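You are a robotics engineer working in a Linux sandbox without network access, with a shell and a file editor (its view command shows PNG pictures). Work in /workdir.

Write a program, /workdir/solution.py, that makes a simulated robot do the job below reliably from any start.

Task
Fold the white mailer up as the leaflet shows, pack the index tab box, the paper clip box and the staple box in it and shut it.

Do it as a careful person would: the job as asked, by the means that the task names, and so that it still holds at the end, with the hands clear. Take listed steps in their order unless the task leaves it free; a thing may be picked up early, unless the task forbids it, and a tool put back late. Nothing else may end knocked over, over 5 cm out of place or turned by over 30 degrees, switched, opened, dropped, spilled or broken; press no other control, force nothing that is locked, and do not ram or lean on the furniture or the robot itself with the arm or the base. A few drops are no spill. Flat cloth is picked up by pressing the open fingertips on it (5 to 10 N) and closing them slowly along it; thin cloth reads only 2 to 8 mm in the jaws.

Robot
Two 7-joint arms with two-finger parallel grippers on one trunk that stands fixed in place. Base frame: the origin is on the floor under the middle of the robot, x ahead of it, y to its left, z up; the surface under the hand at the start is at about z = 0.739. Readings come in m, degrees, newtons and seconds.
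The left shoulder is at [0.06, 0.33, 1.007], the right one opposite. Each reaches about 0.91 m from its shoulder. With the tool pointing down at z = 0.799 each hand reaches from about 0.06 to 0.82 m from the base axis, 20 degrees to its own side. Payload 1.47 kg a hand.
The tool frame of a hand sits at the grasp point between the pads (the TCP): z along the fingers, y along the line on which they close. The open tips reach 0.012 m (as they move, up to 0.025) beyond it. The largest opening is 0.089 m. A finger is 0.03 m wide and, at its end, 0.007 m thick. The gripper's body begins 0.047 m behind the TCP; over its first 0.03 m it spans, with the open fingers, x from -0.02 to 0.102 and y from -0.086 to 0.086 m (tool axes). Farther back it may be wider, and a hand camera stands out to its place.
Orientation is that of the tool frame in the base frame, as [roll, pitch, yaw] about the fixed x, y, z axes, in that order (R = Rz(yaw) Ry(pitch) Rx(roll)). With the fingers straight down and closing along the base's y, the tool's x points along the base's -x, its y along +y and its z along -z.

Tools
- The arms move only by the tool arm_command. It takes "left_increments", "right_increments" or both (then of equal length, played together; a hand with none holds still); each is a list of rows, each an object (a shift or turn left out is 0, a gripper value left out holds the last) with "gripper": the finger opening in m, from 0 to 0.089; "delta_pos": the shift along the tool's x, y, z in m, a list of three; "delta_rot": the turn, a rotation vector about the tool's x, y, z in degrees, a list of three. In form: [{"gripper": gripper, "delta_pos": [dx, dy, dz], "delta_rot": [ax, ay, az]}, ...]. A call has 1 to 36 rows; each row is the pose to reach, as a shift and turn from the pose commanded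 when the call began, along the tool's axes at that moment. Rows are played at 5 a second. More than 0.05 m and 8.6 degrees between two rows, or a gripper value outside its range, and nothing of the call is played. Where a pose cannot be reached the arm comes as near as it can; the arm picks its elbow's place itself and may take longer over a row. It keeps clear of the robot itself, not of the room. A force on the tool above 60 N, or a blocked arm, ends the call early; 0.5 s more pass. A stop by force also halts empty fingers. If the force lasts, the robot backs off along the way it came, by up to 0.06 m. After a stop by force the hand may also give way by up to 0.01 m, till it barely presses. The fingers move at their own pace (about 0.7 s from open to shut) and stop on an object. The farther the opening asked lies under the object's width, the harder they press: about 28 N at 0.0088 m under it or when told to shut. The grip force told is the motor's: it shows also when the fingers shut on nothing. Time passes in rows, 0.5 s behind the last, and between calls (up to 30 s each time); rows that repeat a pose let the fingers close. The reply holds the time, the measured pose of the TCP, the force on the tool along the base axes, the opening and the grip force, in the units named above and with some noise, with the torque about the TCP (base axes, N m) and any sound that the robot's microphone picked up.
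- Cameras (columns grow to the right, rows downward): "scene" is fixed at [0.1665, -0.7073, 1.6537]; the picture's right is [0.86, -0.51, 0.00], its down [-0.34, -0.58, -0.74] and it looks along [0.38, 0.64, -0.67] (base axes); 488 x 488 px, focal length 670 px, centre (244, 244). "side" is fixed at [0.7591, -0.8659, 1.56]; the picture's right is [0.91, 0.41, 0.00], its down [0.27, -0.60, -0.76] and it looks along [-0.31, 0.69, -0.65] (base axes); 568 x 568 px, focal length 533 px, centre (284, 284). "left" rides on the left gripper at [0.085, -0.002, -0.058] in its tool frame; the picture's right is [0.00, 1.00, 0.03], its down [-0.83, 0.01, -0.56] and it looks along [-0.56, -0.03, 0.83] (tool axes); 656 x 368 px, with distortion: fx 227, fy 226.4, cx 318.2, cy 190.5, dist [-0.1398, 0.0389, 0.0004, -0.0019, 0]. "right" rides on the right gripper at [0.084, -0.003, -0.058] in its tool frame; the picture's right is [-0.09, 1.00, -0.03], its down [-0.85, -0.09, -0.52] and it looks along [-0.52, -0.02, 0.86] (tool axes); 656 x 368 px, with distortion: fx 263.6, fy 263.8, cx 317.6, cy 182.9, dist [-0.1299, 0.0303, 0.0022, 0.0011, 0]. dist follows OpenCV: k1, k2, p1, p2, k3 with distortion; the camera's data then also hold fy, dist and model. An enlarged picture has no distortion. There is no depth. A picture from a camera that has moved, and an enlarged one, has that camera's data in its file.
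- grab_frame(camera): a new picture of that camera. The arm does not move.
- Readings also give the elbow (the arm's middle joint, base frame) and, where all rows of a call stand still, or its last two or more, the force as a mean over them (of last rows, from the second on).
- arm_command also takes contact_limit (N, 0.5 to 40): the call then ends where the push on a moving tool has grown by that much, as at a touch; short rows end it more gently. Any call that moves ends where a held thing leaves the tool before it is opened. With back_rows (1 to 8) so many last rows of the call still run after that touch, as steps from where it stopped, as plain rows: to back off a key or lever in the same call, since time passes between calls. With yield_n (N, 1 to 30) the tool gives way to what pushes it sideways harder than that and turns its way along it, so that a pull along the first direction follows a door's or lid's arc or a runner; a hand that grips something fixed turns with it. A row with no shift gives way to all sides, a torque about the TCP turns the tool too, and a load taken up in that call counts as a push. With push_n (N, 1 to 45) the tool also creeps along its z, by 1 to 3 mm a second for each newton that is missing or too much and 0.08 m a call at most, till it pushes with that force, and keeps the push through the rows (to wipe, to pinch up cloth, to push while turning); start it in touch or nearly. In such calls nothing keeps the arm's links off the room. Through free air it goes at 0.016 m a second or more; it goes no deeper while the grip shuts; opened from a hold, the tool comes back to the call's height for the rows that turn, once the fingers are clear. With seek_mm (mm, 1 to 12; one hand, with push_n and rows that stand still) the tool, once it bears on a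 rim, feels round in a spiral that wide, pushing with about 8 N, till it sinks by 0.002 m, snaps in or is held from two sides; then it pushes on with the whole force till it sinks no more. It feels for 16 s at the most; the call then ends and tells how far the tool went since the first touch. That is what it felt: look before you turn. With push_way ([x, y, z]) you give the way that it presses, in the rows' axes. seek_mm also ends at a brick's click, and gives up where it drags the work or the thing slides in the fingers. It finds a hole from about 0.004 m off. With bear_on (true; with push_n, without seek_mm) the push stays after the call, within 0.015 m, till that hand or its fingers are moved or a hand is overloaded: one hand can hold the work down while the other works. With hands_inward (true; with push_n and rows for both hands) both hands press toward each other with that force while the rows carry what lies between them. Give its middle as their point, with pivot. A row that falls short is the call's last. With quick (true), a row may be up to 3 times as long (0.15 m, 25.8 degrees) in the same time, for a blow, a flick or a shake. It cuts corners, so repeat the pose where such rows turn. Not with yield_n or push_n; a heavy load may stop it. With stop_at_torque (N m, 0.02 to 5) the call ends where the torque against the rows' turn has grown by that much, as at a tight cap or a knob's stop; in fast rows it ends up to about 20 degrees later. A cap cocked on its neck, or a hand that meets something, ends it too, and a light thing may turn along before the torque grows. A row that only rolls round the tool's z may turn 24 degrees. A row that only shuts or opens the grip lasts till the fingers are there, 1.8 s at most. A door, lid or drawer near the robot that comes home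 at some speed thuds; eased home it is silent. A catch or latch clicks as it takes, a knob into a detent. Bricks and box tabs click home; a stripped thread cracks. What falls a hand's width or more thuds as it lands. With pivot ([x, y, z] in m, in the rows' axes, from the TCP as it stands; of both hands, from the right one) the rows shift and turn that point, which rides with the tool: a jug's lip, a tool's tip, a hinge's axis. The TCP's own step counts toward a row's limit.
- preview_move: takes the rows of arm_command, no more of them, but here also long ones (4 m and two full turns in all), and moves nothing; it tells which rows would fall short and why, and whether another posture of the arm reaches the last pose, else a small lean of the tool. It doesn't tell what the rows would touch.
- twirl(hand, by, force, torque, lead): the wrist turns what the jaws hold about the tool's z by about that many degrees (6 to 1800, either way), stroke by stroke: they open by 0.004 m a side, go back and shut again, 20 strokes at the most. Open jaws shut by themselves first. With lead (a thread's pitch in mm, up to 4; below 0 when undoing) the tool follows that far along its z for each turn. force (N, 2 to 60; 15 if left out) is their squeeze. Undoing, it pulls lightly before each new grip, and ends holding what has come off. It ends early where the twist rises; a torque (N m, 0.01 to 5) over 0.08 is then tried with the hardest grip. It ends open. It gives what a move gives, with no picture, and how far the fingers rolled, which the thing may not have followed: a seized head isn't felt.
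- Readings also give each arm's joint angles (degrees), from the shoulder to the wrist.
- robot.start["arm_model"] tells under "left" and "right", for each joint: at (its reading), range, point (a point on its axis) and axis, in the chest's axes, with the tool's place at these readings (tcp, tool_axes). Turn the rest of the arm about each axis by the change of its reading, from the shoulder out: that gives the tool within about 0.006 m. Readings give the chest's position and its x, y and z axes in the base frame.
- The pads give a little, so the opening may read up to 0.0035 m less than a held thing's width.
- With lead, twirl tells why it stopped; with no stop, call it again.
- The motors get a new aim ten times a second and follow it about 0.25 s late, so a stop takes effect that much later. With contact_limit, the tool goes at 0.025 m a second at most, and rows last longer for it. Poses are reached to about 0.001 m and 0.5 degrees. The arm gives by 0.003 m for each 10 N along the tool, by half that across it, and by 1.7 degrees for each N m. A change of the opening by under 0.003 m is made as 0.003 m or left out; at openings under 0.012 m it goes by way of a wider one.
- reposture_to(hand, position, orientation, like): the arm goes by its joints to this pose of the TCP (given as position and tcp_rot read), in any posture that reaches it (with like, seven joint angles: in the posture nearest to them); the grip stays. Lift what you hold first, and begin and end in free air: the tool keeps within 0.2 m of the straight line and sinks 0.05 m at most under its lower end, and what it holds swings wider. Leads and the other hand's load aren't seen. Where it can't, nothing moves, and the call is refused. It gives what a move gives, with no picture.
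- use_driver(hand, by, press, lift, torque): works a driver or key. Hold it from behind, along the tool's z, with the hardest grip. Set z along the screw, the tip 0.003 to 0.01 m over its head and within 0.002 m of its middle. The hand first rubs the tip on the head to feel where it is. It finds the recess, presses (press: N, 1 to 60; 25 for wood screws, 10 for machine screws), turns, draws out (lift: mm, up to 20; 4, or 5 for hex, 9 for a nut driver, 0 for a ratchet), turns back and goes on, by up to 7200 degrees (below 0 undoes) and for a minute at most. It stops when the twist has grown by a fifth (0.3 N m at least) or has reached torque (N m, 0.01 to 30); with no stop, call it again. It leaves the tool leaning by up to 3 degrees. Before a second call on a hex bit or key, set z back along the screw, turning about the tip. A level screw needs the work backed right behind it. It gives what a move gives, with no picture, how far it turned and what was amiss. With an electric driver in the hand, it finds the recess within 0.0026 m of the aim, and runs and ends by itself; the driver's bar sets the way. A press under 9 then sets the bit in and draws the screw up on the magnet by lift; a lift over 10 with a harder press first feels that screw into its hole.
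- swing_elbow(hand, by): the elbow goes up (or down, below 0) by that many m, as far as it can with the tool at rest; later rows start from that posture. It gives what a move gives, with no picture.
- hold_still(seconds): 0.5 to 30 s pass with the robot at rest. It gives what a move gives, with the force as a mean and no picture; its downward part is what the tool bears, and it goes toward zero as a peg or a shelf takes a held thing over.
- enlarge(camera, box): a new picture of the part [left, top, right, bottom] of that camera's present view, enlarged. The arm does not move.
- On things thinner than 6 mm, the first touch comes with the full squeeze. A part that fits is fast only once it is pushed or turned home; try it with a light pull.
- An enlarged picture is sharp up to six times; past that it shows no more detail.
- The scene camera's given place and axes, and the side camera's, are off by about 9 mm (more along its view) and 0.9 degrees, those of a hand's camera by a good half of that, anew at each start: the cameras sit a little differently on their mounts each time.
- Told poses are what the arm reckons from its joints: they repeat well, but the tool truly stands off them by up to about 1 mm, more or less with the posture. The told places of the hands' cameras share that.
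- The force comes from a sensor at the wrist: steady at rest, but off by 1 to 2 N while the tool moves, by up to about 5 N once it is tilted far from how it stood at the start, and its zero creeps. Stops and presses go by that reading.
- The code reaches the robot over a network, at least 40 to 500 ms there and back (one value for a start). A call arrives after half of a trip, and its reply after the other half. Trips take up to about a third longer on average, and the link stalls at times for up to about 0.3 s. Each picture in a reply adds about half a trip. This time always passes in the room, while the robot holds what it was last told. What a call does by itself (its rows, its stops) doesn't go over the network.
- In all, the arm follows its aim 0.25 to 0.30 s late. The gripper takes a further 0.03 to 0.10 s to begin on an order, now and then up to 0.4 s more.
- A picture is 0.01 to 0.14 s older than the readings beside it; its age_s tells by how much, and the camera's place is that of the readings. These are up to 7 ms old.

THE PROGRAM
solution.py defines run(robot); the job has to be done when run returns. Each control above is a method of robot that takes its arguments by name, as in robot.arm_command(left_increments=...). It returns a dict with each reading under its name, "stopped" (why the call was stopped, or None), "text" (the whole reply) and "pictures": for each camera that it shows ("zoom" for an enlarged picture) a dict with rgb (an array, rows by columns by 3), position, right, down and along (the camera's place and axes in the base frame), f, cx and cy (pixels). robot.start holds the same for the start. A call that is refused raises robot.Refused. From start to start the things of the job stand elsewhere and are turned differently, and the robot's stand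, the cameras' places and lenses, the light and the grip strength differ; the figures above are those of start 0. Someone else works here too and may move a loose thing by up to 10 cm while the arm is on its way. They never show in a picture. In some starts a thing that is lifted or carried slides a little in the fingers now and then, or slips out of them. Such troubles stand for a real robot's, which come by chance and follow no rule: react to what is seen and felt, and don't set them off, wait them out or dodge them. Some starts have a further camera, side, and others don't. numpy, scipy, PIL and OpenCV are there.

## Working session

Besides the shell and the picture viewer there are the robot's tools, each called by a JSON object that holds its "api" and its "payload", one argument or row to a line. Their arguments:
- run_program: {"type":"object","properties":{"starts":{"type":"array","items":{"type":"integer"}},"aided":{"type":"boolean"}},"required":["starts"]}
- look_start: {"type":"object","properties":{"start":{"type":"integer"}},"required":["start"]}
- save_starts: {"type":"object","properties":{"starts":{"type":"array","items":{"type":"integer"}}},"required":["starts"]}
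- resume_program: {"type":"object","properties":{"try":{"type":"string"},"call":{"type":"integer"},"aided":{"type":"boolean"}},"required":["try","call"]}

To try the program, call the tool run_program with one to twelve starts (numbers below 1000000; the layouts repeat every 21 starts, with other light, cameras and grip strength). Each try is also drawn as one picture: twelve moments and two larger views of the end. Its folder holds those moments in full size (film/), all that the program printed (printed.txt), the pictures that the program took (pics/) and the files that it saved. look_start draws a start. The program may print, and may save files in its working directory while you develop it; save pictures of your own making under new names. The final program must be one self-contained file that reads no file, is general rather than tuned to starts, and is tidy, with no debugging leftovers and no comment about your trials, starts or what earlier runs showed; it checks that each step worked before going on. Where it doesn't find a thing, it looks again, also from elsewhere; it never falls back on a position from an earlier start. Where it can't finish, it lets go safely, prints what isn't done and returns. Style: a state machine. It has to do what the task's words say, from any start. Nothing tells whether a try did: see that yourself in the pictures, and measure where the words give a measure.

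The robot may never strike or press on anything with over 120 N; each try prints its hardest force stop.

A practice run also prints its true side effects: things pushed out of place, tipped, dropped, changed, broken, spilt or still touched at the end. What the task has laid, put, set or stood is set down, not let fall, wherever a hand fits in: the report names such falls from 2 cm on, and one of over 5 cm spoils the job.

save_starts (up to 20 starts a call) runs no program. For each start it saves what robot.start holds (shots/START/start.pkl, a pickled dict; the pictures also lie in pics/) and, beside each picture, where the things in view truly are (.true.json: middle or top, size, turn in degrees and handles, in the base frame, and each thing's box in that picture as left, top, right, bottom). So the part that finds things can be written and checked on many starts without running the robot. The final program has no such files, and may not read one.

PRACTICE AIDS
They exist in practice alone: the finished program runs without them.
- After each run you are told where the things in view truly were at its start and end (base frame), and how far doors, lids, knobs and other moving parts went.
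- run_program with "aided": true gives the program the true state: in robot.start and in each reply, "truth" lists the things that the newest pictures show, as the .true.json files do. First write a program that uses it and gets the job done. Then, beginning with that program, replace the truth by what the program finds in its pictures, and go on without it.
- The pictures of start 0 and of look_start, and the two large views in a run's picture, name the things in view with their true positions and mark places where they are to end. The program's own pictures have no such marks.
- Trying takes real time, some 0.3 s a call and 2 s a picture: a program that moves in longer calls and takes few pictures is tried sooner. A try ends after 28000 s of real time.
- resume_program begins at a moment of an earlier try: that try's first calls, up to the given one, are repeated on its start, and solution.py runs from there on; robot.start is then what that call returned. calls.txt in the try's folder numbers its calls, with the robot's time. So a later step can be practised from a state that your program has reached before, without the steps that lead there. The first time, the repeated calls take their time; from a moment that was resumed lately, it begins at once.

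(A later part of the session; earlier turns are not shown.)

```bash
cd /workdir && cp -r src bak/src_108 && ls && wc -l src/*.py && cat dev/build.sh dev/mk.sh
```

```text
__pycache__
bak
dev
pics
runs
shots
solution.py
src
start0
  331 src/a_base.py
  188 src/c_model.py
  331 src/d_vision.py
  117 src/e_scene.py
  533 src/f_fold.py
  244 src/g_pack.py
  137 src/h_lid.py
   49 src/i_run.py
 1930 total
#!/bin/bash
# dev/build.sh [extra files]: concatenate the sources into solution.py (and dev/sol.py for offline tests)
cd /workdir; cat src/[a-z]_*.py > dev/sol.py; cat dev/sol.py "$@" > solution.py; python3 -m py_compile solution.py
#!/bin/bash
# dev build: dev/mk.sh "D.CHEAT=True; ..."
echo "$1" > /tmp/opts.py; /workdir/dev/build.sh /workdir/dev/wrap.py /tmp/opts.py
```

```bash
cd /workdir && cat dev/draw.sh dev/brief.sh; dev/draw.sh 108 | head -80
```

```text
#!/bin/bash
# dev/draw.sh RUN: the walls' story, one paragraph per start
for d in /workdir/runs/$1_*; do echo "-- ${d##*/}"; awk '/^== /{on=($0~"fold the (back|front|first|other)|straighten|stand the|lock the")} on' $d/log.txt | grep -E '^#[0-9]+ t=[0-9]+ (wait|straighten_lid|stand_walls|raise_side|fold_rim|roll_side|pinch_side|lock_side)|check (front|back)|^!!' | sed -E 's/^#[0-9]+ t=[0-9]+ //; s/ (ind|pap|sta)\([^)]*\)//g; s/ [LR]\([^|]*(click)[^|]*\|/ CLICK/; s/ [LR]\([^|]*\|//; s/ (i.|o.|w.|x|y|yaw)=-?[0-9]+//g; /^(roll|pinch|lock|raise)/s/ .e.=-?[0-9]+//g; /^wait/s/ .e-=-?[0-9]+//g; s/_(side|walls|lid)//; s/ \|//; s/ .e.=[0-9]+\/[0-9]+//g; s/front/f/; s/back/b/; s/ +/ /g' | grep -E '=|CLICK|!!' | tr '\n' ';' | cut -c1-${2:-900}; echo; done
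#!/bin/bash
# dev/brief.sh RUNNUMBER : one-glance result of each start
for d in /workdir/runs/$1_start*; do echo "--- $(basename $d): $(grep '^== ' $d/log.txt | tail -2 | tr '\n' ' ' | cut -c1-110)"; grep -E '^!!|REFUSED|SHORT|crack|thud|Error' $d/log.txt | cut -c1-${2:-150} | head -${3:-8}; done
-- 108_start149
wait be+=-20 b=145; check b=84/86 lid=6/3;wait fe+=-22 f=146; check f=86/87; check f=80/81 b=75/75; check f=77/77 b=72/73; check f=77/77 b=78/77;raise r+=8;raise r+=5; check f=78/77 b=77/77; check f=86/77 b=86/77; check f=86/77 b=88/77;fold_rim be+=95 r+=33 fe+=93;fold_rim be+=91 r+=96 fe+=90 f=86;fold_rim r+=48 b=88;roll r+=80;roll r+=97;pinch r+=86;pinch r+=79;pinch r+=73;pinch r+=69;pinch r+=74;pinch r+=76;lock r+=78;lock CLICK r+=94;raise r-=8;raise r-=5;fold_rim r-=39;fold_rim r-=92;fold_rim r-=46 fe-=91;roll r-=78;roll r-=96;roll r-=99;pinch r-=90;pinch r-=81;pinch r-=79;pinch r-=74;pinch r-=69;pinch r-=71;pinch r-=75;lock r-=77;lock CLICK r-=94;

-- 108_start152
wait be+=-20 b=145; check b=86/86 lid=8/8;wait fe+=-14 f=143; check f=85/85; check f=77/77 b=73/75; check f=75/75 b=72/73; check f=73/73 b=74/76; check f=81/80 b=81/82;raise r+=8;raise r+=5; check f=80/80 b=82/83; check f=87/80 b=87/83;fold_rim r+=35;fold_rim r+=96 f=87;fold_rim r+=48 b=88;roll r+=78;roll r+=97;roll r+=99;pinch r+=71;pinch r+=80;pinch CLICK;lock r+=95;raise r-=9;raise r-=7;raise r-=5;fold_rim r-=35;fold_rim r-=91;fold_rim r-=45;roll r-=77;roll r-=97;roll r-=99;pinch r-=73;pinch CLICK r-=80;lock r-=95;

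-- 108_start163
wait be+=-8 b=140; check b=82/82 lid=8/8;wait fe+=-6 f=139; check f=85/82; check f=75/76 b=72/73; check f=77/77 b=72/73; check f=76/76 b=74/75; check f=81/81 b=82/82;raise r+=9;raise r+=8;raise r+=5; check f=80/80 b=82/82; check f=86/80 b=86/82;fold_rim be+=92 r+=24 fe+=92;fold_rim be+=90 be-=89 r+=98 fe+=90 f=86;fold_rim b=86 r+=49;roll r+=81;roll r+=99;pinch r+=70;pinch CLICK r+=80 f=88;lock r+=95;raise r-=10;raise r-=7;raise r-=5;fold_rim r-=36;fold_rim r-=94;fold_rim r-=46;roll r-=79;roll r-=99;pinch r-=69;pinch r-=80;pinch CLICK;lock r-=95;

-- 108_start76
wait b=145 be+=-19; check b=85/86 lid=9/8;wait fe+=-16 f=144; check f=85/85; check f=77/77 b=75/77; check f=70/70 b=77/78; check f=69/69 b=80/81; check f=80/79 b=82/83;raise r+=8;raise r+=5; check f=79/80 b=82/82; check f=87/80 b=85/82; check f=86/80 b=86/82;fold_rim r+=32 fe+=90;fold_rim r+=94 f=86;fold_rim b=87 r+=47;roll r+=79;roll r+=97;pinch r+=70;pinch r+=80;pinch CLICK;lock r+=95;raise r-=10;raise r-=7;fold_rim r-=30;fold_rim r-=97;fold_rim r-=48;roll r-=79;roll r-=99;pinch r-=70;pinch r-=80;lock CLICK;lock r-=95;

-- 108_start78
wait b=145 be+=-21; check b=83/86 lid=6/3;wait f=146 fe+=-20; check f=86/86; check f=76/77 b=73/75; check f=70/71 b=73/74; check f=69/69 b=75/76; check f=80/80 b=82/82;raise r+=8;raise r+=6; check f=80/80 b=82/82; check f=87/80 b=87/82;fold_rim r+=29;fold_rim f=87 r+=87;fold_rim b=87 r+=44;roll r+=77;roll r+=97;pinch r+=71;pinch r+=75;pinch r+=77;lock CLICK r+=95;raise r-=12;raise r-=8;raise r-=6;fold_rim r-=33;fold_rim fe-=89 r-=84 be-=89;fold_rim r-=42;roll r-=75;roll r-=95;roll r-=99;pinch r-=74;pinch r-=71;pinch r-=76;lock r-=78;lock CLICK r-=95;

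-- 108_start82
wait b=143 be+=-15; check b=84/85 lid=7/10;wait f=142 fe+=-12; check f=84/84; check f=78/79 b=74/76; check f=69/68 b=80/81; check f=67/68 b=85/85; check f=82/81 b=81/82;raise r+=8;raise r+=5; check f=81/82 b=81/82; check f=86/82 b=86/82; check f=85/82 b=86/82; check f=88/82 b=88/82;fold_rim fe-=91 r+=29;fold_rim f=88 r+=98;fold_rim r+=49 b=89 lid=7;roll r+=79;roll r+=99;pinch r+=71;pinch r+=80;pinch CLICK;lock r+=94;raise r-=8;raise r-=5;fold_rim r-=36;fold_rim r-=98;fold_rim fe-=89 r-=49;roll r-=80;roll r-=98;pinch r-=70;pinch r-=79;lock CLICK r-=95;
```

```bash
cd /workdir && cat src/a_base.py src/i_run.py
```

```text
"""Fold the white mailer up, pack the three small boxes in it and shut it.

Lengths are in metres, angles in degrees, forces in newtons. The mailer frame has its origin on
the desk under the middle of the base panel, y towards the lid and z up. The work is done with
the lid towards the robot, so that the left hand serves side +1 (+x) and the right hand side -1.
"""
import re
from collections import Counter, namedtuple
from contextlib import suppress
from copy import copy
from functools import partial
from itertools import product, takewhile

import cv2
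import numpy as np
from scipy.ndimage import binary_fill_holes
from scipy.spatial import ConvexHull
from scipy.spatial.transform import Rotation

X, Y, UP = np.eye(3)
SIDES = (1, -1)
Pose = namedtuple('Pose', 'p R g')      # place and axes of the TCP, finger opening


class Failure(Exception):
    """A step did not work."""


# ---------------------------------------------------------------- geometry

def sin(a):
    return np.sin(np.radians(a))


def cos(a):
    return np.cos(np.radians(a))


def bearing(v):
    return np.degrees(np.arctan2(v[1], v[0]))


def wrap(a):
    return (a + 180) % 360 - 180


def norm(v):
    return np.linalg.norm(v, axis=-1)


def unit(v):
    return np.asarray(v, float) / norm(v)[..., None]


def rot(axis, a):
    x, y, z = axis
    K = np.array([[0, -z, y], [z, 0, -x], [-y, x, 0]])
    return np.eye(3) + sin(a) * K + (1 - cos(a)) * K @ K


def from_rotvec(v):
    return Rotation.from_rotvec(v, degrees=True).as_matrix()


def to_rotvec(R):
    return Rotation.from_matrix(R).as_rotvec(degrees=True)


def hand_axes(camera, lean=0, towards=0):
    """Fingers down, camera at one bearing, the wrist leaning towards another."""
    return rot([-sin(towards), cos(towards), 0], lean) @ rot(UP, camera) @ np.diag([1., -1, -1])


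def mirror(side, R):
    """Tool axes that are given for side +1, for either side."""
    return R if side > 0 else np.diag([-1., 1, 1]) @ R @ np.diag([1., -1, 1])


# ---------------------------------------------------------------- the robot

FINGER = np.array([0.0155, 0.0055])     # half width and thickness of a fingertip
WIDEST = 0.089


def tip_length(g):
    """How far the fingertips stand beyond the TCP at this opening."""
    return np.sqrt(0.055 ** 2 - (g / 2 - 0.009) ** 2) - 0.03


def hand_blocks(g):
    """Low and high corners of boxes, in the tool frame, that cover a hand."""
    tip, half = tip_length(g), g / 2
    blocks = [((-0.024, -0.05, -0.08), (0.024, 0.05, -0.045)), ((-0.056, -0.052, -0.3), (0.042, 0.052, -0.077))]
    for side in SIDES:
        for x, y0, y1, z0, z1 in ((0.018, half - 0.002, half + 0.014, tip - 0.04, tip + 0.002),
                                  (0.018, half - 0.008, half + 0.026, tip - 0.062, tip - 0.036),
                                  (0.018, 0, 0.054 + 0.38 * g, -0.08, tip - 0.056)):
            y0, y1 = sorted((side * y0, side * y1))
            blocks.append(((-x, y0, z0), (x, y1, z1)))
    return np.array(blocks)


class Arm:
    """An arm's model, its latest readings and the pose that it was last told."""
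    STIFFNESS = np.array([1800, 1500, 900, 900, 1000, 900, 800.])

    def __init__(self, name, start):
        self.name = name
        self.model = start['arm_model'][name]
        self.chest = np.array(start['chest position'])
        self.shoulder = self.chest + self.model['point'][0]
        self.errors = np.zeros(9)       # the camera's shift and turn on its mount, and the arm's shift
        self.bearing_on = False
        self.read(start)
        self.aim = self.pose._replace(g=min(max(self.pose.g, 0), WIDEST))
        self.trust = 1

    def read(self, reply):
        R = Rotation.from_euler('xyz', reply[self.name + '_tcp_rot'], degrees=True).as_matrix()
        self.pose = Pose(reply[self.name + '_position'] + self.errors[6:], R, reply[self.name + '_opening'])
        self.force = np.array(reply[self.name + '_ft_force'])
        self.squeeze = reply[self.name + '_grasp_force']
        self.joints = reply[self.name + '_joint angles']

    def forget_aim(self):
        self.aim = self.pose._replace(g=self.aim.g)
        self.trust = 0

    def settle(self):
        """In free air the measured pose scatters about the commanded one."""
        self.trust = 1 if norm(self.pose.p - self.aim.p) > 0.003 else min(self.trust + 1, 4)
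        turn = from_rotvec(to_rotvec(self.pose.R @ self.aim.R.T) / self.trust)
        self.aim = Pose(self.aim.p + (self.pose.p - self.aim.p) / self.trust, turn @ self.aim.R, self.aim.g)

    def pinches(self):
        return self.aim.g == 0 and self.pose.g > 0.001

    def tip(self):
        return self.pose.p + self.pose.R[:, 2] * tip_length(self.pose.g)

    def shifted(self, by, g=None):
        return Pose(self.aim.p + by, self.aim.R, self.aim.g if g is None else g)

    def forward(self, joints):
        """The tool's place, its axes and the Jacobian."""
        R, t, points, axes = np.eye(3), self.chest, [], []
        for point, axis, at, q in zip(self.model['point'], unit(self.model['axis']), self.model['at'], joints):
            points.append(R @ point + t)
            axes.append(R @ axis)
            turn = rot(axis, q - at)
            R, t = R @ turn, t + R @ (point - turn @ point)
        p = R @ self.model['tcp'] + t
        return p, R @ np.transpose(self.model['tool_axes']), np.c_[np.cross(axes, p - points), axes].T

    def posture(self, pose):
        """Joint angles for a pose, with the elbow straight up."""
        way = bearing(pose.p - 0.25 * pose.R[:, 2] - self.shoulder)
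        q = np.array([way * self.model['axis'][0][2], 15, 0, 110, 0, 60, 0])
        for _ in range(80):
            p, R, J = self.forward(q)
            J[:, 2] = 0
            miss = np.r_[pose.p - p, np.radians(to_rotvec(pose.R @ R.T))]
            step = np.degrees(J.T @ np.linalg.solve(J @ J.T + 1e-4 * np.eye(6), miss))
            q += step / max(1, abs(step).max() / 17)
        return wrap(q)

    def strain(self, pose):
        """Distance from shoulder to wrist, and the wrist's roll, that a pose calls for."""
        x, y, z = (pose.p - 0.247 * pose.R[:, 2] - self.shoulder) @ pose.R
        return np.hypot(np.hypot(x, y) - 0.076, z), abs(bearing((x, y)))

    def reaches(self, pose):
        stretch, roll = self.strain(pose)
        return 0.13 < stretch < 0.642 and roll < 150

    def drawn_in(self, pose):
        """The pose, moved towards the shoulder at its height till it is well within reach."""
        while self.strain(pose)[0] > 0.61:
            pose = pose._replace(p=pose.p + 0.01 * unit((self.shoulder - pose.p) * (1, 1, 0)))
        return pose

    def give(self, force):
        """The shift of the aim that makes the tool press with this force."""
        J = self.forward(self.joints)[2][:3]
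        return (J / self.STIFFNESS) @ J.T @ force + 0.00026 * np.asarray(force)

    def lean_and_roll(self, pose):
        """Tool axes as a lean and a bearing that never winds the camera past the shoulder."""
        axis = np.cross(-UP, pose.R[:, 2])
        lean = axis / max(norm(axis), 1e-9) * bearing((-pose.R[2, 2], norm(axis)))
        outwards = bearing(pose.p - 0.2 * pose.R[:, 2] - self.shoulder)
        return np.r_[lean[:2], outwards + wrap(bearing(from_rotvec(-lean) @ pose.R[:, 0]) - outwards)]

    def leg(self, a, b, count):
        """So many poses on the way from a to b."""
        u, v = self.lean_and_roll(a), self.lean_and_roll(b)
        poses = []
        for t in np.arange(1, count + 1) / count:
            w = u + (v - u) * t
            poses.append(Pose(a.p + (b.p - a.p) * t, from_rotvec([w[0], w[1], 0]) @ hand_axes(w[2]), b.g))
        return poses

    def rows_for(self, a, b, step):
        count = int(norm(b.p - a.p) / step) + 1
        while True:
            poses = [a] + self.leg(a, b, count)
            turn = max(norm(to_rotvec(p.R.T @ q.R)) for p, q in zip(poses, poses[1:]))
            if turn < 8.3:
                return count
            count = max(count + 1, int(count * turn / 8.3))


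class Hands:
    """Moves both arms through poses in the base frame."""

    def __init__(self, robot):
        self.robot = robot
        self.arms = {1: Arm('left', robot.start), -1: Arm('right', robot.start)}
        self.heard = ''

    def __getitem__(self, side):
        return self.arms[side]

    def take(self, reply):
        for arm in self.arms.values():
            arm.read(reply)
        self.heard += reply['text'].partition('heard')[2].partition('\n')[0]
        return reply

    def play(self, ways, step=0.03, carrying=False, **limits):
        """Go through the poses of each side's way, in time with each other. True after a touch."""
        length = max(len(way) for way in ways.values())
        ways = {self[side]: list(way) + [way[-1]] * (length - len(way)) for side, way in ways.items()}
        while any(ways.values()):
            rows = {arm: [arm.aim] for arm in ways}
            for goals in zip(*ways.values()):
                count = max(arm.rows_for(rows[arm][-1], goal, step) for arm, goal in zip(ways, goals))
                for arm, goal in zip(ways, goals):
                    rows[arm] += arm.leg(rows[arm][-1], goal, count)
            idle = {arm: arm.aim for arm in self.arms.values() if arm not in rows}
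            reply = self.command({arm: way[1:37] for arm, way in rows.items()}, limits)
            if carrying and any(arm.squeeze < 0.5 for arm in rows):
                raise Failure('the box has slipped out of the fingers')
            done = 37
            if reply['stopped']:
                if 'left the tool' in reply['text']:
                    done = int(reply['text'].split('stopped in row ')[1].split()[0].strip(':'))
                    for arm, aim in idle.items():       # a stop takes the load off the other hand, too
                        if norm(aim.p - arm.aim.p) > 0.004:
                            self.command({arm: arm.leg(arm.aim, aim, 4)[:3]}, {})
                elif 'contact_limit' in limits:
                    return True
                else:
                    raise Failure('an arm was stopped: %s' % reply['stopped'])
            ways = {arm: way[done:] for arm, way in rows.items()}
        return False

    def command(self, rows, limits):
        increments = {}
        for arm, poses in rows.items():
            p0, R0, _ = arm.aim
            increments[arm.name + '_increments'] = [
                dict(delta_pos=((p - p0) @ R0).tolist(), delta_rot=to_rotvec(R0.T @ R).tolist(),
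                     gripper=float(np.clip(g, 0, WIDEST))) for p, R, g in poses]
        reply = self.take(self.robot.arm_command(**increments, **limits))
        for arm, poses in rows.items():
            arm.aim, arm.bearing_on = poses[-1], 'bear_on' in limits
            if 'push_n' in limits or re.search('now the measured|out of reach', reply['text']):
                arm.forget_aim()
        for arm in self.arms.values():
            if reply['stopped'] and not arm.bearing_on:
                arm.forget_aim()
        return reply

    def go(self, side, *poses, **options):
        return self.play({side: poses}, **options)

    def fly(self, ways):
        """A quick move that ends in free air."""
        self.play(ways, step=0.045)
        if any(norm(self[side].pose.p - self[side].aim.p) > 0.0025 for side in ways):
            self.play({side: [self[side].aim] for side in ways})
        for side in ways:
            self[side].settle()

    def unwind(self, side, pose):
        """Go to a pose high above the desk and take the plain posture there."""
        arm = self[side]
        try:
            self.take(self.robot.reposture_to(
                hand=arm.name, position=(pose.p - arm.errors[6:]).tolist(), like=arm.posture(pose).tolist(),
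                orientation=Rotation.from_matrix(pose.R).as_euler('xyz', degrees=True).tolist()))
            arm.forget_aim()
        except self.robot.Refused:
            pass
        self.fly({side: [pose]})

    def wait(self, seconds):
        self.take(self.robot.hold_still(seconds=seconds))

    def bear_down(self, side, force):
        """Press down from where the hand is, and go on pressing."""
        arm = self[side]
        way = unit(arm.give(-UP)) @ arm.aim.R
        self.go(side, *[arm.aim] * 6, push_n=force, push_way=way.tolist(), bear_on=True)

    def lift_off(self, side, height=0.03):
        """Take the load off the hand without dragging, then raise it."""
        arm = self[side]
        unload = arm.give(arm.force)
        self.go(side, arm.shifted(unload), arm.shifted(unload + UP * height))
        arm.settle()

    def let_go(self):
        """Free both hands and draw them back, last the one that pins the mailer down."""
        for side, arm in sorted(self.arms.items(), key=lambda item: item[1].force[2]):
            unload, g = arm.give(arm.force), min(arm.pose.g + 0.025, WIDEST) if arm.pose.g > 0.002 else 0
            with suppress(Failure, self.robot.Refused):
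                self.go(side, *[arm.shifted(unload)] * 3, *[arm.shifted(unload, g)] * 3,
                        arm.shifted(unload + 0.03 * UP - 0.07 * arm.aim.R[:, 2], g), step=0.012)
                arm.settle()

    def look(self, *sides):
        views = []
        for side in sides:
            name = self[side].name
            picture = self.robot.grab_frame(camera=name)['pictures'][name]
            views.append(View(picture, self[side].errors, [arm.pose for arm in self.arms.values()]))
        return views




# ---------------------------------------------------------------- the state machine

ATTEMPTS = 4
State = namedtuple('State', 'action then after_failure', defaults=[None])
STATES = {
    'find the things': State(lambda scene, hands: scene.survey(), 'make room'),
    'make room': State(make_room, 'place the blank', 'find the things'),
    'place the blank': State(place_blank, 'calibrate', 'find the things'),
    'calibrate': State(calibrate, 'lift the front wall', 'find the things'),
    'lift the front wall': State(lift_front, 'lift the back wall', 'place the blank'),
    'lift the back wall': State(lift_back, 'fold the back wall'),
    'fold the back wall': State(fold_back, 'fold the front wall', 'lift the back wall'),
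    'fold the front wall': State(fold_front, 'fold the first ears'),
    'fold the first ears': State(partial(fold_ears, side=-1), 'fold the other ears'),
    'fold the other ears': State(partial(fold_ears, side=1), 'lock the first side'),
    'lock the first side': State(fold_first_side, 'lock the other side'),
    'lock the other side': State(fold_second_side, 'place the tray'),
    'place the tray': State(place_tray, 'pack the index tab box'),
    'pack the index tab box': State(partial(pack, name='index tab box'), 'pack the paper clip box'),
    'pack the paper clip box': State(partial(pack, name='paper clip box'), 'pack the staple box'),
    'pack the staple box': State(partial(pack, name='staple box'), 'fold the wings'),
    'fold the wings': State(fold_wings, 'fold the tuck flap'),
    'fold the tuck flap': State(fold_tuck, 'tuck the flap in', 'fold the wings'),
    'tuck the flap in': State(tuck_in, 'press the lid home', 'fold the wings'),
    'press the lid home': State(press_lid, None, 'fold the tuck flap'),
}


def run(robot):
    hands = Hands(robot)
    scene = Scene(hands)
    state, failures, upset = 'find the things', Counter(), False
    while state:
        try:
            if upset and state != 'find the things':
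                scene.find_again()
            STATES[state].action(scene, hands)
            state, upset = STATES[state].then, False
        except (Failure, robot.Refused) as trouble:
            print('Could not %s: %s.' % (state, trouble))
            hands.let_go()
            failures[state] += 1
            if failures[state] == ATTEMPTS:
                print('Not done: %s.' % ', '.join(list(STATES)[list(STATES).index(state):]))
                return
            state, upset = STATES[state].after_failure or state, True
    print('The mailer is folded, packed and shut.')
```

```bash
cd /workdir && cat src/c_model.py src/e_scene.py
```

```text
# ---------------------------------------------------------------- the things

BOARD = 0.003
SPACING = 0.004                         # between the points that stand for an edge
BOX_SIZES = {'index tab box': (0.090, 0.050, 0.016), 'paper clip box': (0.070, 0.046, 0.017),
             'staple box': (0.066, 0.038, 0.016)}
BOX_HUES = {'index tab box': (-0.3, 0.95), 'paper clip box': (-0.75, -0.65), 'staple box': (0.7, 0)}


def along_edges(corners):
    """Points along a line through the corners, and the line's direction at each."""
    points, ways = [], []
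    for a, b in zip(corners, corners[1:]):
        count = max(1, int(norm(b - a) / SPACING))
        points += [a + (b - a) * (i + 0.5) / count for i in range(count)]
        ways += [unit(b - a)] * count
    return np.array(points), np.array(ways)


class Panel:
    """A panel of the flat blank. Its corners, in mm, begin with the two ends of its hinge."""

    def __init__(self, parent, corners):
        corners = np.c_[corners, np.zeros(len(corners))] / 1000
        if np.cross(corners[1] - corners[0], corners[2] - corners[1])[2] < 0:
            corners = np.roll(corners[::-1], 2, axis=0)
        self.parent, self.corners = parent, corners
        self.hull = ConvexHull(corners[:, :2]).equations
        self.crease = along_edges(corners[:2])
        self.cut = along_edges(np.roll(corners, -1, axis=0))

    def covers(self, points, margin=0):
        return (points[:, :2] @ self.hull[:, :2].T + self.hull[:, 2]).max(axis=1) < margin


def lay_out_blank():
    def across(parent, *half):
        other = [(-x, y) for x, y in half]
        return Panel(parent, other[:1] + list(half) + other[:0:-1])

    panels = {'base': across(None, (93, 54), (93, -54)),
              'front': across('base', (90.5, -54), (90.5, -119), (10, -119), (8.7, -113.3), (3, -109)),
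              'back': across('base', (90.5, 54), (90.5, 119.5)),
              'lid': across('back', (82.5, 119.5), (82.5, 223.3)),
              'tuck': across('lid', (77, 223.3), (77, 266), (73.5, 275), (68.5, 279.7), (60, 283))}
    for side in SIDES:
        ear = np.array([(90.5, 118), (90.5, 56.5), (141, 56.5), (141, 101), (116, 116)])
        for name, parent, corners in (
                ('front ear', 'front', ear * (1, -1)),
                ('back ear', 'back', ear),
                ('outer', 'base', [(93, 55), (93, -55), (158.5, -55), (158.5, 55)]),
                ('rim', ('outer', side), [(158.5, 52), (158.5, -52), (165, -52), (165, 52)]),
                ('inner', ('rim', side), [(165, 51.5), (165, -51.5), (229.4, -49), (229.4, 49)]),
                ('wing', 'lid', [(82.5, 217), (82.5, 121), (103, 127.5), (119, 138.7), (130.7, 152.7),
                                 (138.3, 165.5), (138.3, 197)])):
            panels[name, side] = Panel(parent, np.array(corners) * (side, 1))
    for name, panel in panels.items():
        for child in panels.values():
            if child.parent == name:
                free = ~child.covers(panel.cut[0], 0.0005)
                panel.cut = panel.cut[0][free], panel.cut[1][free]
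    return panels


PANELS = lay_out_blank()


class Thing:
    """Something that stands on a level surface. Its state holds all that pictures can tell."""

    def __init__(self, x, y, z, yaw):
        self.state = dict(x=x, y=y, z=z, yaw=yaw)

    def __getitem__(self, key):
        return self.state[key]

    def altered(self, changes):
        other = copy(self)
        other.state = {**self.state, **changes}
        return other

    @property
    def origin(self):
        return np.array([self['x'], self['y'], self['z']])

    @property
    def axes(self):
        return rot(UP, self['yaw'])

    def to_base(self, points):
        return self.origin + np.asarray(points) @ self.axes.T

    def to_own(self, points):
        return (points - self.origin) @ self.axes

    def pose(self, point, R, g=0, spot=(0, 0, 0), side=1):
        """The pose that puts a spot, measured from between the fingertips, at one's own point.

        For side -1 it is the mirror image of that pose."""
        tcp = point - R @ (UP * tip_length(g) + spot)
        return Pose(self.to_base(tcp * (side, 1, 1)), self.axes @ mirror(side, R), g)

    def outline(self):
        return self.edges()[0][:, :2]


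class Mailer(Thing):
    """Its state also holds each panel's fold angle. The base's is how far the lid's weight tips it."""

    def __init__(self, x, y, z, yaw):
        super().__init__(x, y, z, yaw)
        self.state.update(dict.fromkeys(PANELS, 0))
        self.locked = set()

    def lock(self, angles):
        """Note the angles of panels that can move no more."""
        self.state.update(angles)
        self.locked.update(angles)

    def frames(self):
        """For each panel, the turn and shift from the flat blank to the base frame."""
        frames = {None: (self.axes, self.origin + UP * BOARD / 2)}
        for name, panel in PANELS.items():
            R, t = frames[panel.parent]
            turn = rot(panel.crease[1][0], self[name])
            frames[name] = R @ turn, t + R @ (panel.corners[0] - turn @ panel.corners[0])
        return frames

    def edges(self):
        """Points in the middle of the board along all cuts and creases, with direction and normal."""
        frames, parts = self.frames(), []
        for name, panel in PANELS.items():
            R, t = frames[name]
            halfway = unit(R[:, 2] + frames[panel.parent][0][:, 2] * 1.001)
            for (points, ways), normal in (panel.cut, R[:, 2]), (panel.crease, halfway):
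                parts.append((points @ R.T + t, ways @ R.T, np.tile(normal, (len(points), 1))))
        return [np.concatenate(column) for column in zip(*parts)]

    def hides(self, points, eye):
        hidden = np.zeros(len(points), bool)
        frames = self.frames()
        for name, panel in PANELS.items():
            R, t = frames[name]
            a, b = (points - t) @ R, (eye - t) @ R
            hidden |= (a[:, 2] * b[2] < 0) & panel.covers(a + (b - a) * a[:, 2:] / (a[:, 2:] - b[2] + 1e-12))
        return hidden

    def sight(self, eye, only=PANELS):
        """Which edge points show, their direction, and the near and far side of the cut face."""
        points, ways, normals = self.edges()
        counts = [len(line[0]) for panel in PANELS.values() for line in (panel.cut, panel.crease)]
        is_cut = np.repeat([True, False] * len(PANELS), counts)
        wanted = np.repeat([name in only and shows for name in PANELS for shows in (True, self[name] > 40)], counts)
        face = normals * np.sign(np.sum((eye - points) * normals, axis=1))[:, None] * BOARD / 2
        open_cut = is_cut & (np.sum((eye - points) * np.cross(ways, normals), axis=1) > 0)
        near, far = points + face, points + face * np.where(open_cut, -1, 1)[:, None]
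        wanted[wanted] = ~self.hides(near[wanted], eye)
        return wanted, ways, near, far


class SmallBox(Thing):
    """Its x axis runs along its length."""

    def __init__(self, name, x, y, z, yaw):
        super().__init__(x, y, z, yaw)
        self.name = name
        self.state.update(scale=1, height=BOX_SIZES[name][2])

    @property
    def size(self):
        return np.r_[np.array(BOX_SIZES[self.name][:2]) * self['scale'], self['height']]

    def edges(self):
        """Points along the twelve edges, with direction and the normals of the two faces."""
        parts = []
        for (way, u, v, count), i, j in product(((X, Y, UP, 14), (Y, X, UP, 9), (UP, X, Y, 3)), SIDES, SIDES):
            points = np.outer((np.arange(count) + 0.5) / count - 0.5, way) + (i * u + j * v + UP) / 2
            parts.append([self.to_base(points * self.size)]
                         + [np.tile(self.axes @ w, (count, 1)) for w in (way, i * u, j * v)])
        return [np.concatenate(column) for column in zip(*parts)]

    def sight(self, eye):
        """Which edge points make up the outline, their direction, and points just outside them."""
        points, ways, *normals = self.edges()
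        first, second = (np.sum((eye - points) * normal, axis=1) > 0 for normal in normals)
        return first ^ second, ways, points, points + sum(normals) * 1e-4


class Scene:
    """What is known of the mailer, the boxes and the desk, kept up to date from pictures."""
    VIEWPOINTS = [((0.48, 0.25, 1.08), (0, 25, 180)), ((0.56, 0.2, 1.03), (75, 15, 230)),
                  ((0.55, 0.3, 1.02), (-70, 45, 130)), ((0.55, 0.17, 1.0), (0, 0, 0)),
                  ((0.62, 0.2, 1.08), (0, 50, 180)), ((0.42, 0.45, 1.05), (30, 30, 200))]
    LIKELY, SURE = 0.54, 0.65           # shares of a thing's edges that the pictures confirm

    def __init__(self, hands):
        self.hands = hands
        self.mailer = self.plan = self.margin = None
        self.boxes, self.carried, self.packed, self.views = {}, set(), [], []

    def look_round(self):
        """Take the hands from one high viewpoint to the next; yields all views so far."""
        self.views = []
        for place, axes in self.VIEWPOINTS:
            poses = {side: Pose(np.multiply(place, (1, side, 1)), hand_axes(*np.multiply(axes, (side, 1, side))), 0)
                     for side in SIDES}
            if self.views:
                self.hands.fly({side: [pose] for side, pose in poses.items()})
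            else:
                for side, pose in poses.items():
                    self.hands.unwind(side, pose)
            self.views = self.views + self.hands.look(*SIDES)
            yield self.views

    def survey(self):
        """Find everything. The flat blank also shows how the cameras sit and how high the desk is."""
        for views in self.look_round():
            if len(views) < 8:
                continue
            mailer = self.mailer = find_blank(views[:2] + views[6:], 0.74)
            fit(mailer, views, dict(x=0.02, y=0.02, z=0.01, yaw=3), (12, 8, 5, 3, 1.5, 1.5),
                [self.hands[side].errors for side in SIDES])
            self.boxes = {name: find_box(SmallBox(name, 0, 0, mailer['z'], 0), views, mailer) for name in BOX_SIZES}
            if min(agreement(mailer, views), *(sureness(box, views, mailer) for box in self.boxes.values())) > self.SURE:
                self.plan = Plan(mailer['z'], 0.005)
                self.margin = desk_margin(self.plan, views, mailer, self.boxes.values())
                return
        raise Failure('the flat mailer and the three boxes were not all found')

    def locate(self, unsure=()):
        """Look how the mailer lies and is folded. Returns how far it is from where it was thought to be."""
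        self.views = self.hands.look(*SIDES)
        found = find_mailer(self.mailer, self.views, unsure)
        if agreement(found, self.views) < self.LIKELY:
            raise Failure('the mailer is not seen as it should be')
        moved = norm(found.to_base(X / 10) - self.mailer.to_base(X / 10))
        self.mailer.state.update(found.state)
        return moved

    def find_again(self):
        """Study the mailer afresh from beside it. If it is not there, seek it from high up first."""
        def study():
            self.turn_hands({side: self.ready(side) for side in SIDES})
            self.hands.fly({side: [self.ready(side)] for side in SIDES})
            self.locate(PANELS)

        try:
            study()
        except Failure:
            self.rise()
            *_, views = self.look_round()
            self.mailer.state.update(find_mailer(self.mailer, views, ()).state)
            study()

    def check(self, folds):
        """Look whether panels stand as they should. folds: name -> (likely, least, greatest) angle."""
        self.mailer.state.update({name: angles[0] for name, angles in folds.items()})
        self.locate(folds)
        for name, (_, least, greatest) in folds.items():
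            if not least <= self.mailer[name] <= greatest:
                raise Failure('the panel %s stands at %d degrees' % (name, self.mailer[name]))

    def locate_box(self, name, views):
        """Whether these views show a box for sure; its place is then brought up to date."""
        box = find_box(self.boxes[name], views, self.mailer)
        if sureness(box, views, self.mailer) > self.SURE:
            self.boxes[name] = box
        return self.boxes[name] is box

    def approach(self, ways):
        """Fly along ways(), and follow the mailer if it has been moved in the meantime."""
        self.hands.fly(ways())
        for _ in range(3):
            if self.locate() < 0.005:
                return
            self.hands.fly({side: way[-1:] for side, way in ways().items()})
        raise Failure('the mailer does not keep still')

    def headroom(self):
        """The height at which a hand passes over everything."""
        return self.mailer['z'] + (0.28 if self.mailer['back'] > 20 else 0.18)

    def rise(self):
        top = self.headroom()
        ways = {side: [arm.drawn_in(arm.shifted(UP * (top - arm.aim.p[2])))]
                for side, arm in self.hands.arms.items() if arm.aim.p[2] < top - 0.01}
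        if ways:
            self.hands.fly(ways)

    def turn_hands(self, poses):
        """Turn the hands as in these poses, high up and each out on its own side."""
        def outside(side, pose):
            place = pose.p[0], side * max(side * pose.p[1], 0.26), self.headroom()
            return self.hands[side].drawn_in(pose._replace(p=np.array(place)))

        self.rise()
        self.hands.fly({side: [outside(side, arm.aim)] for side, arm in self.hands.arms.items()})
        for side, pose in poses.items():
            self.hands.unwind(side, outside(side, pose))

    def ready(self, side):
        """Where a hand waits beside the mailer, clear of all panels and with a good view of them."""
        return self.mailer.pose([0.21, -0.07, 0.12], hand_axes(-90, 45, 0), side=side)
```

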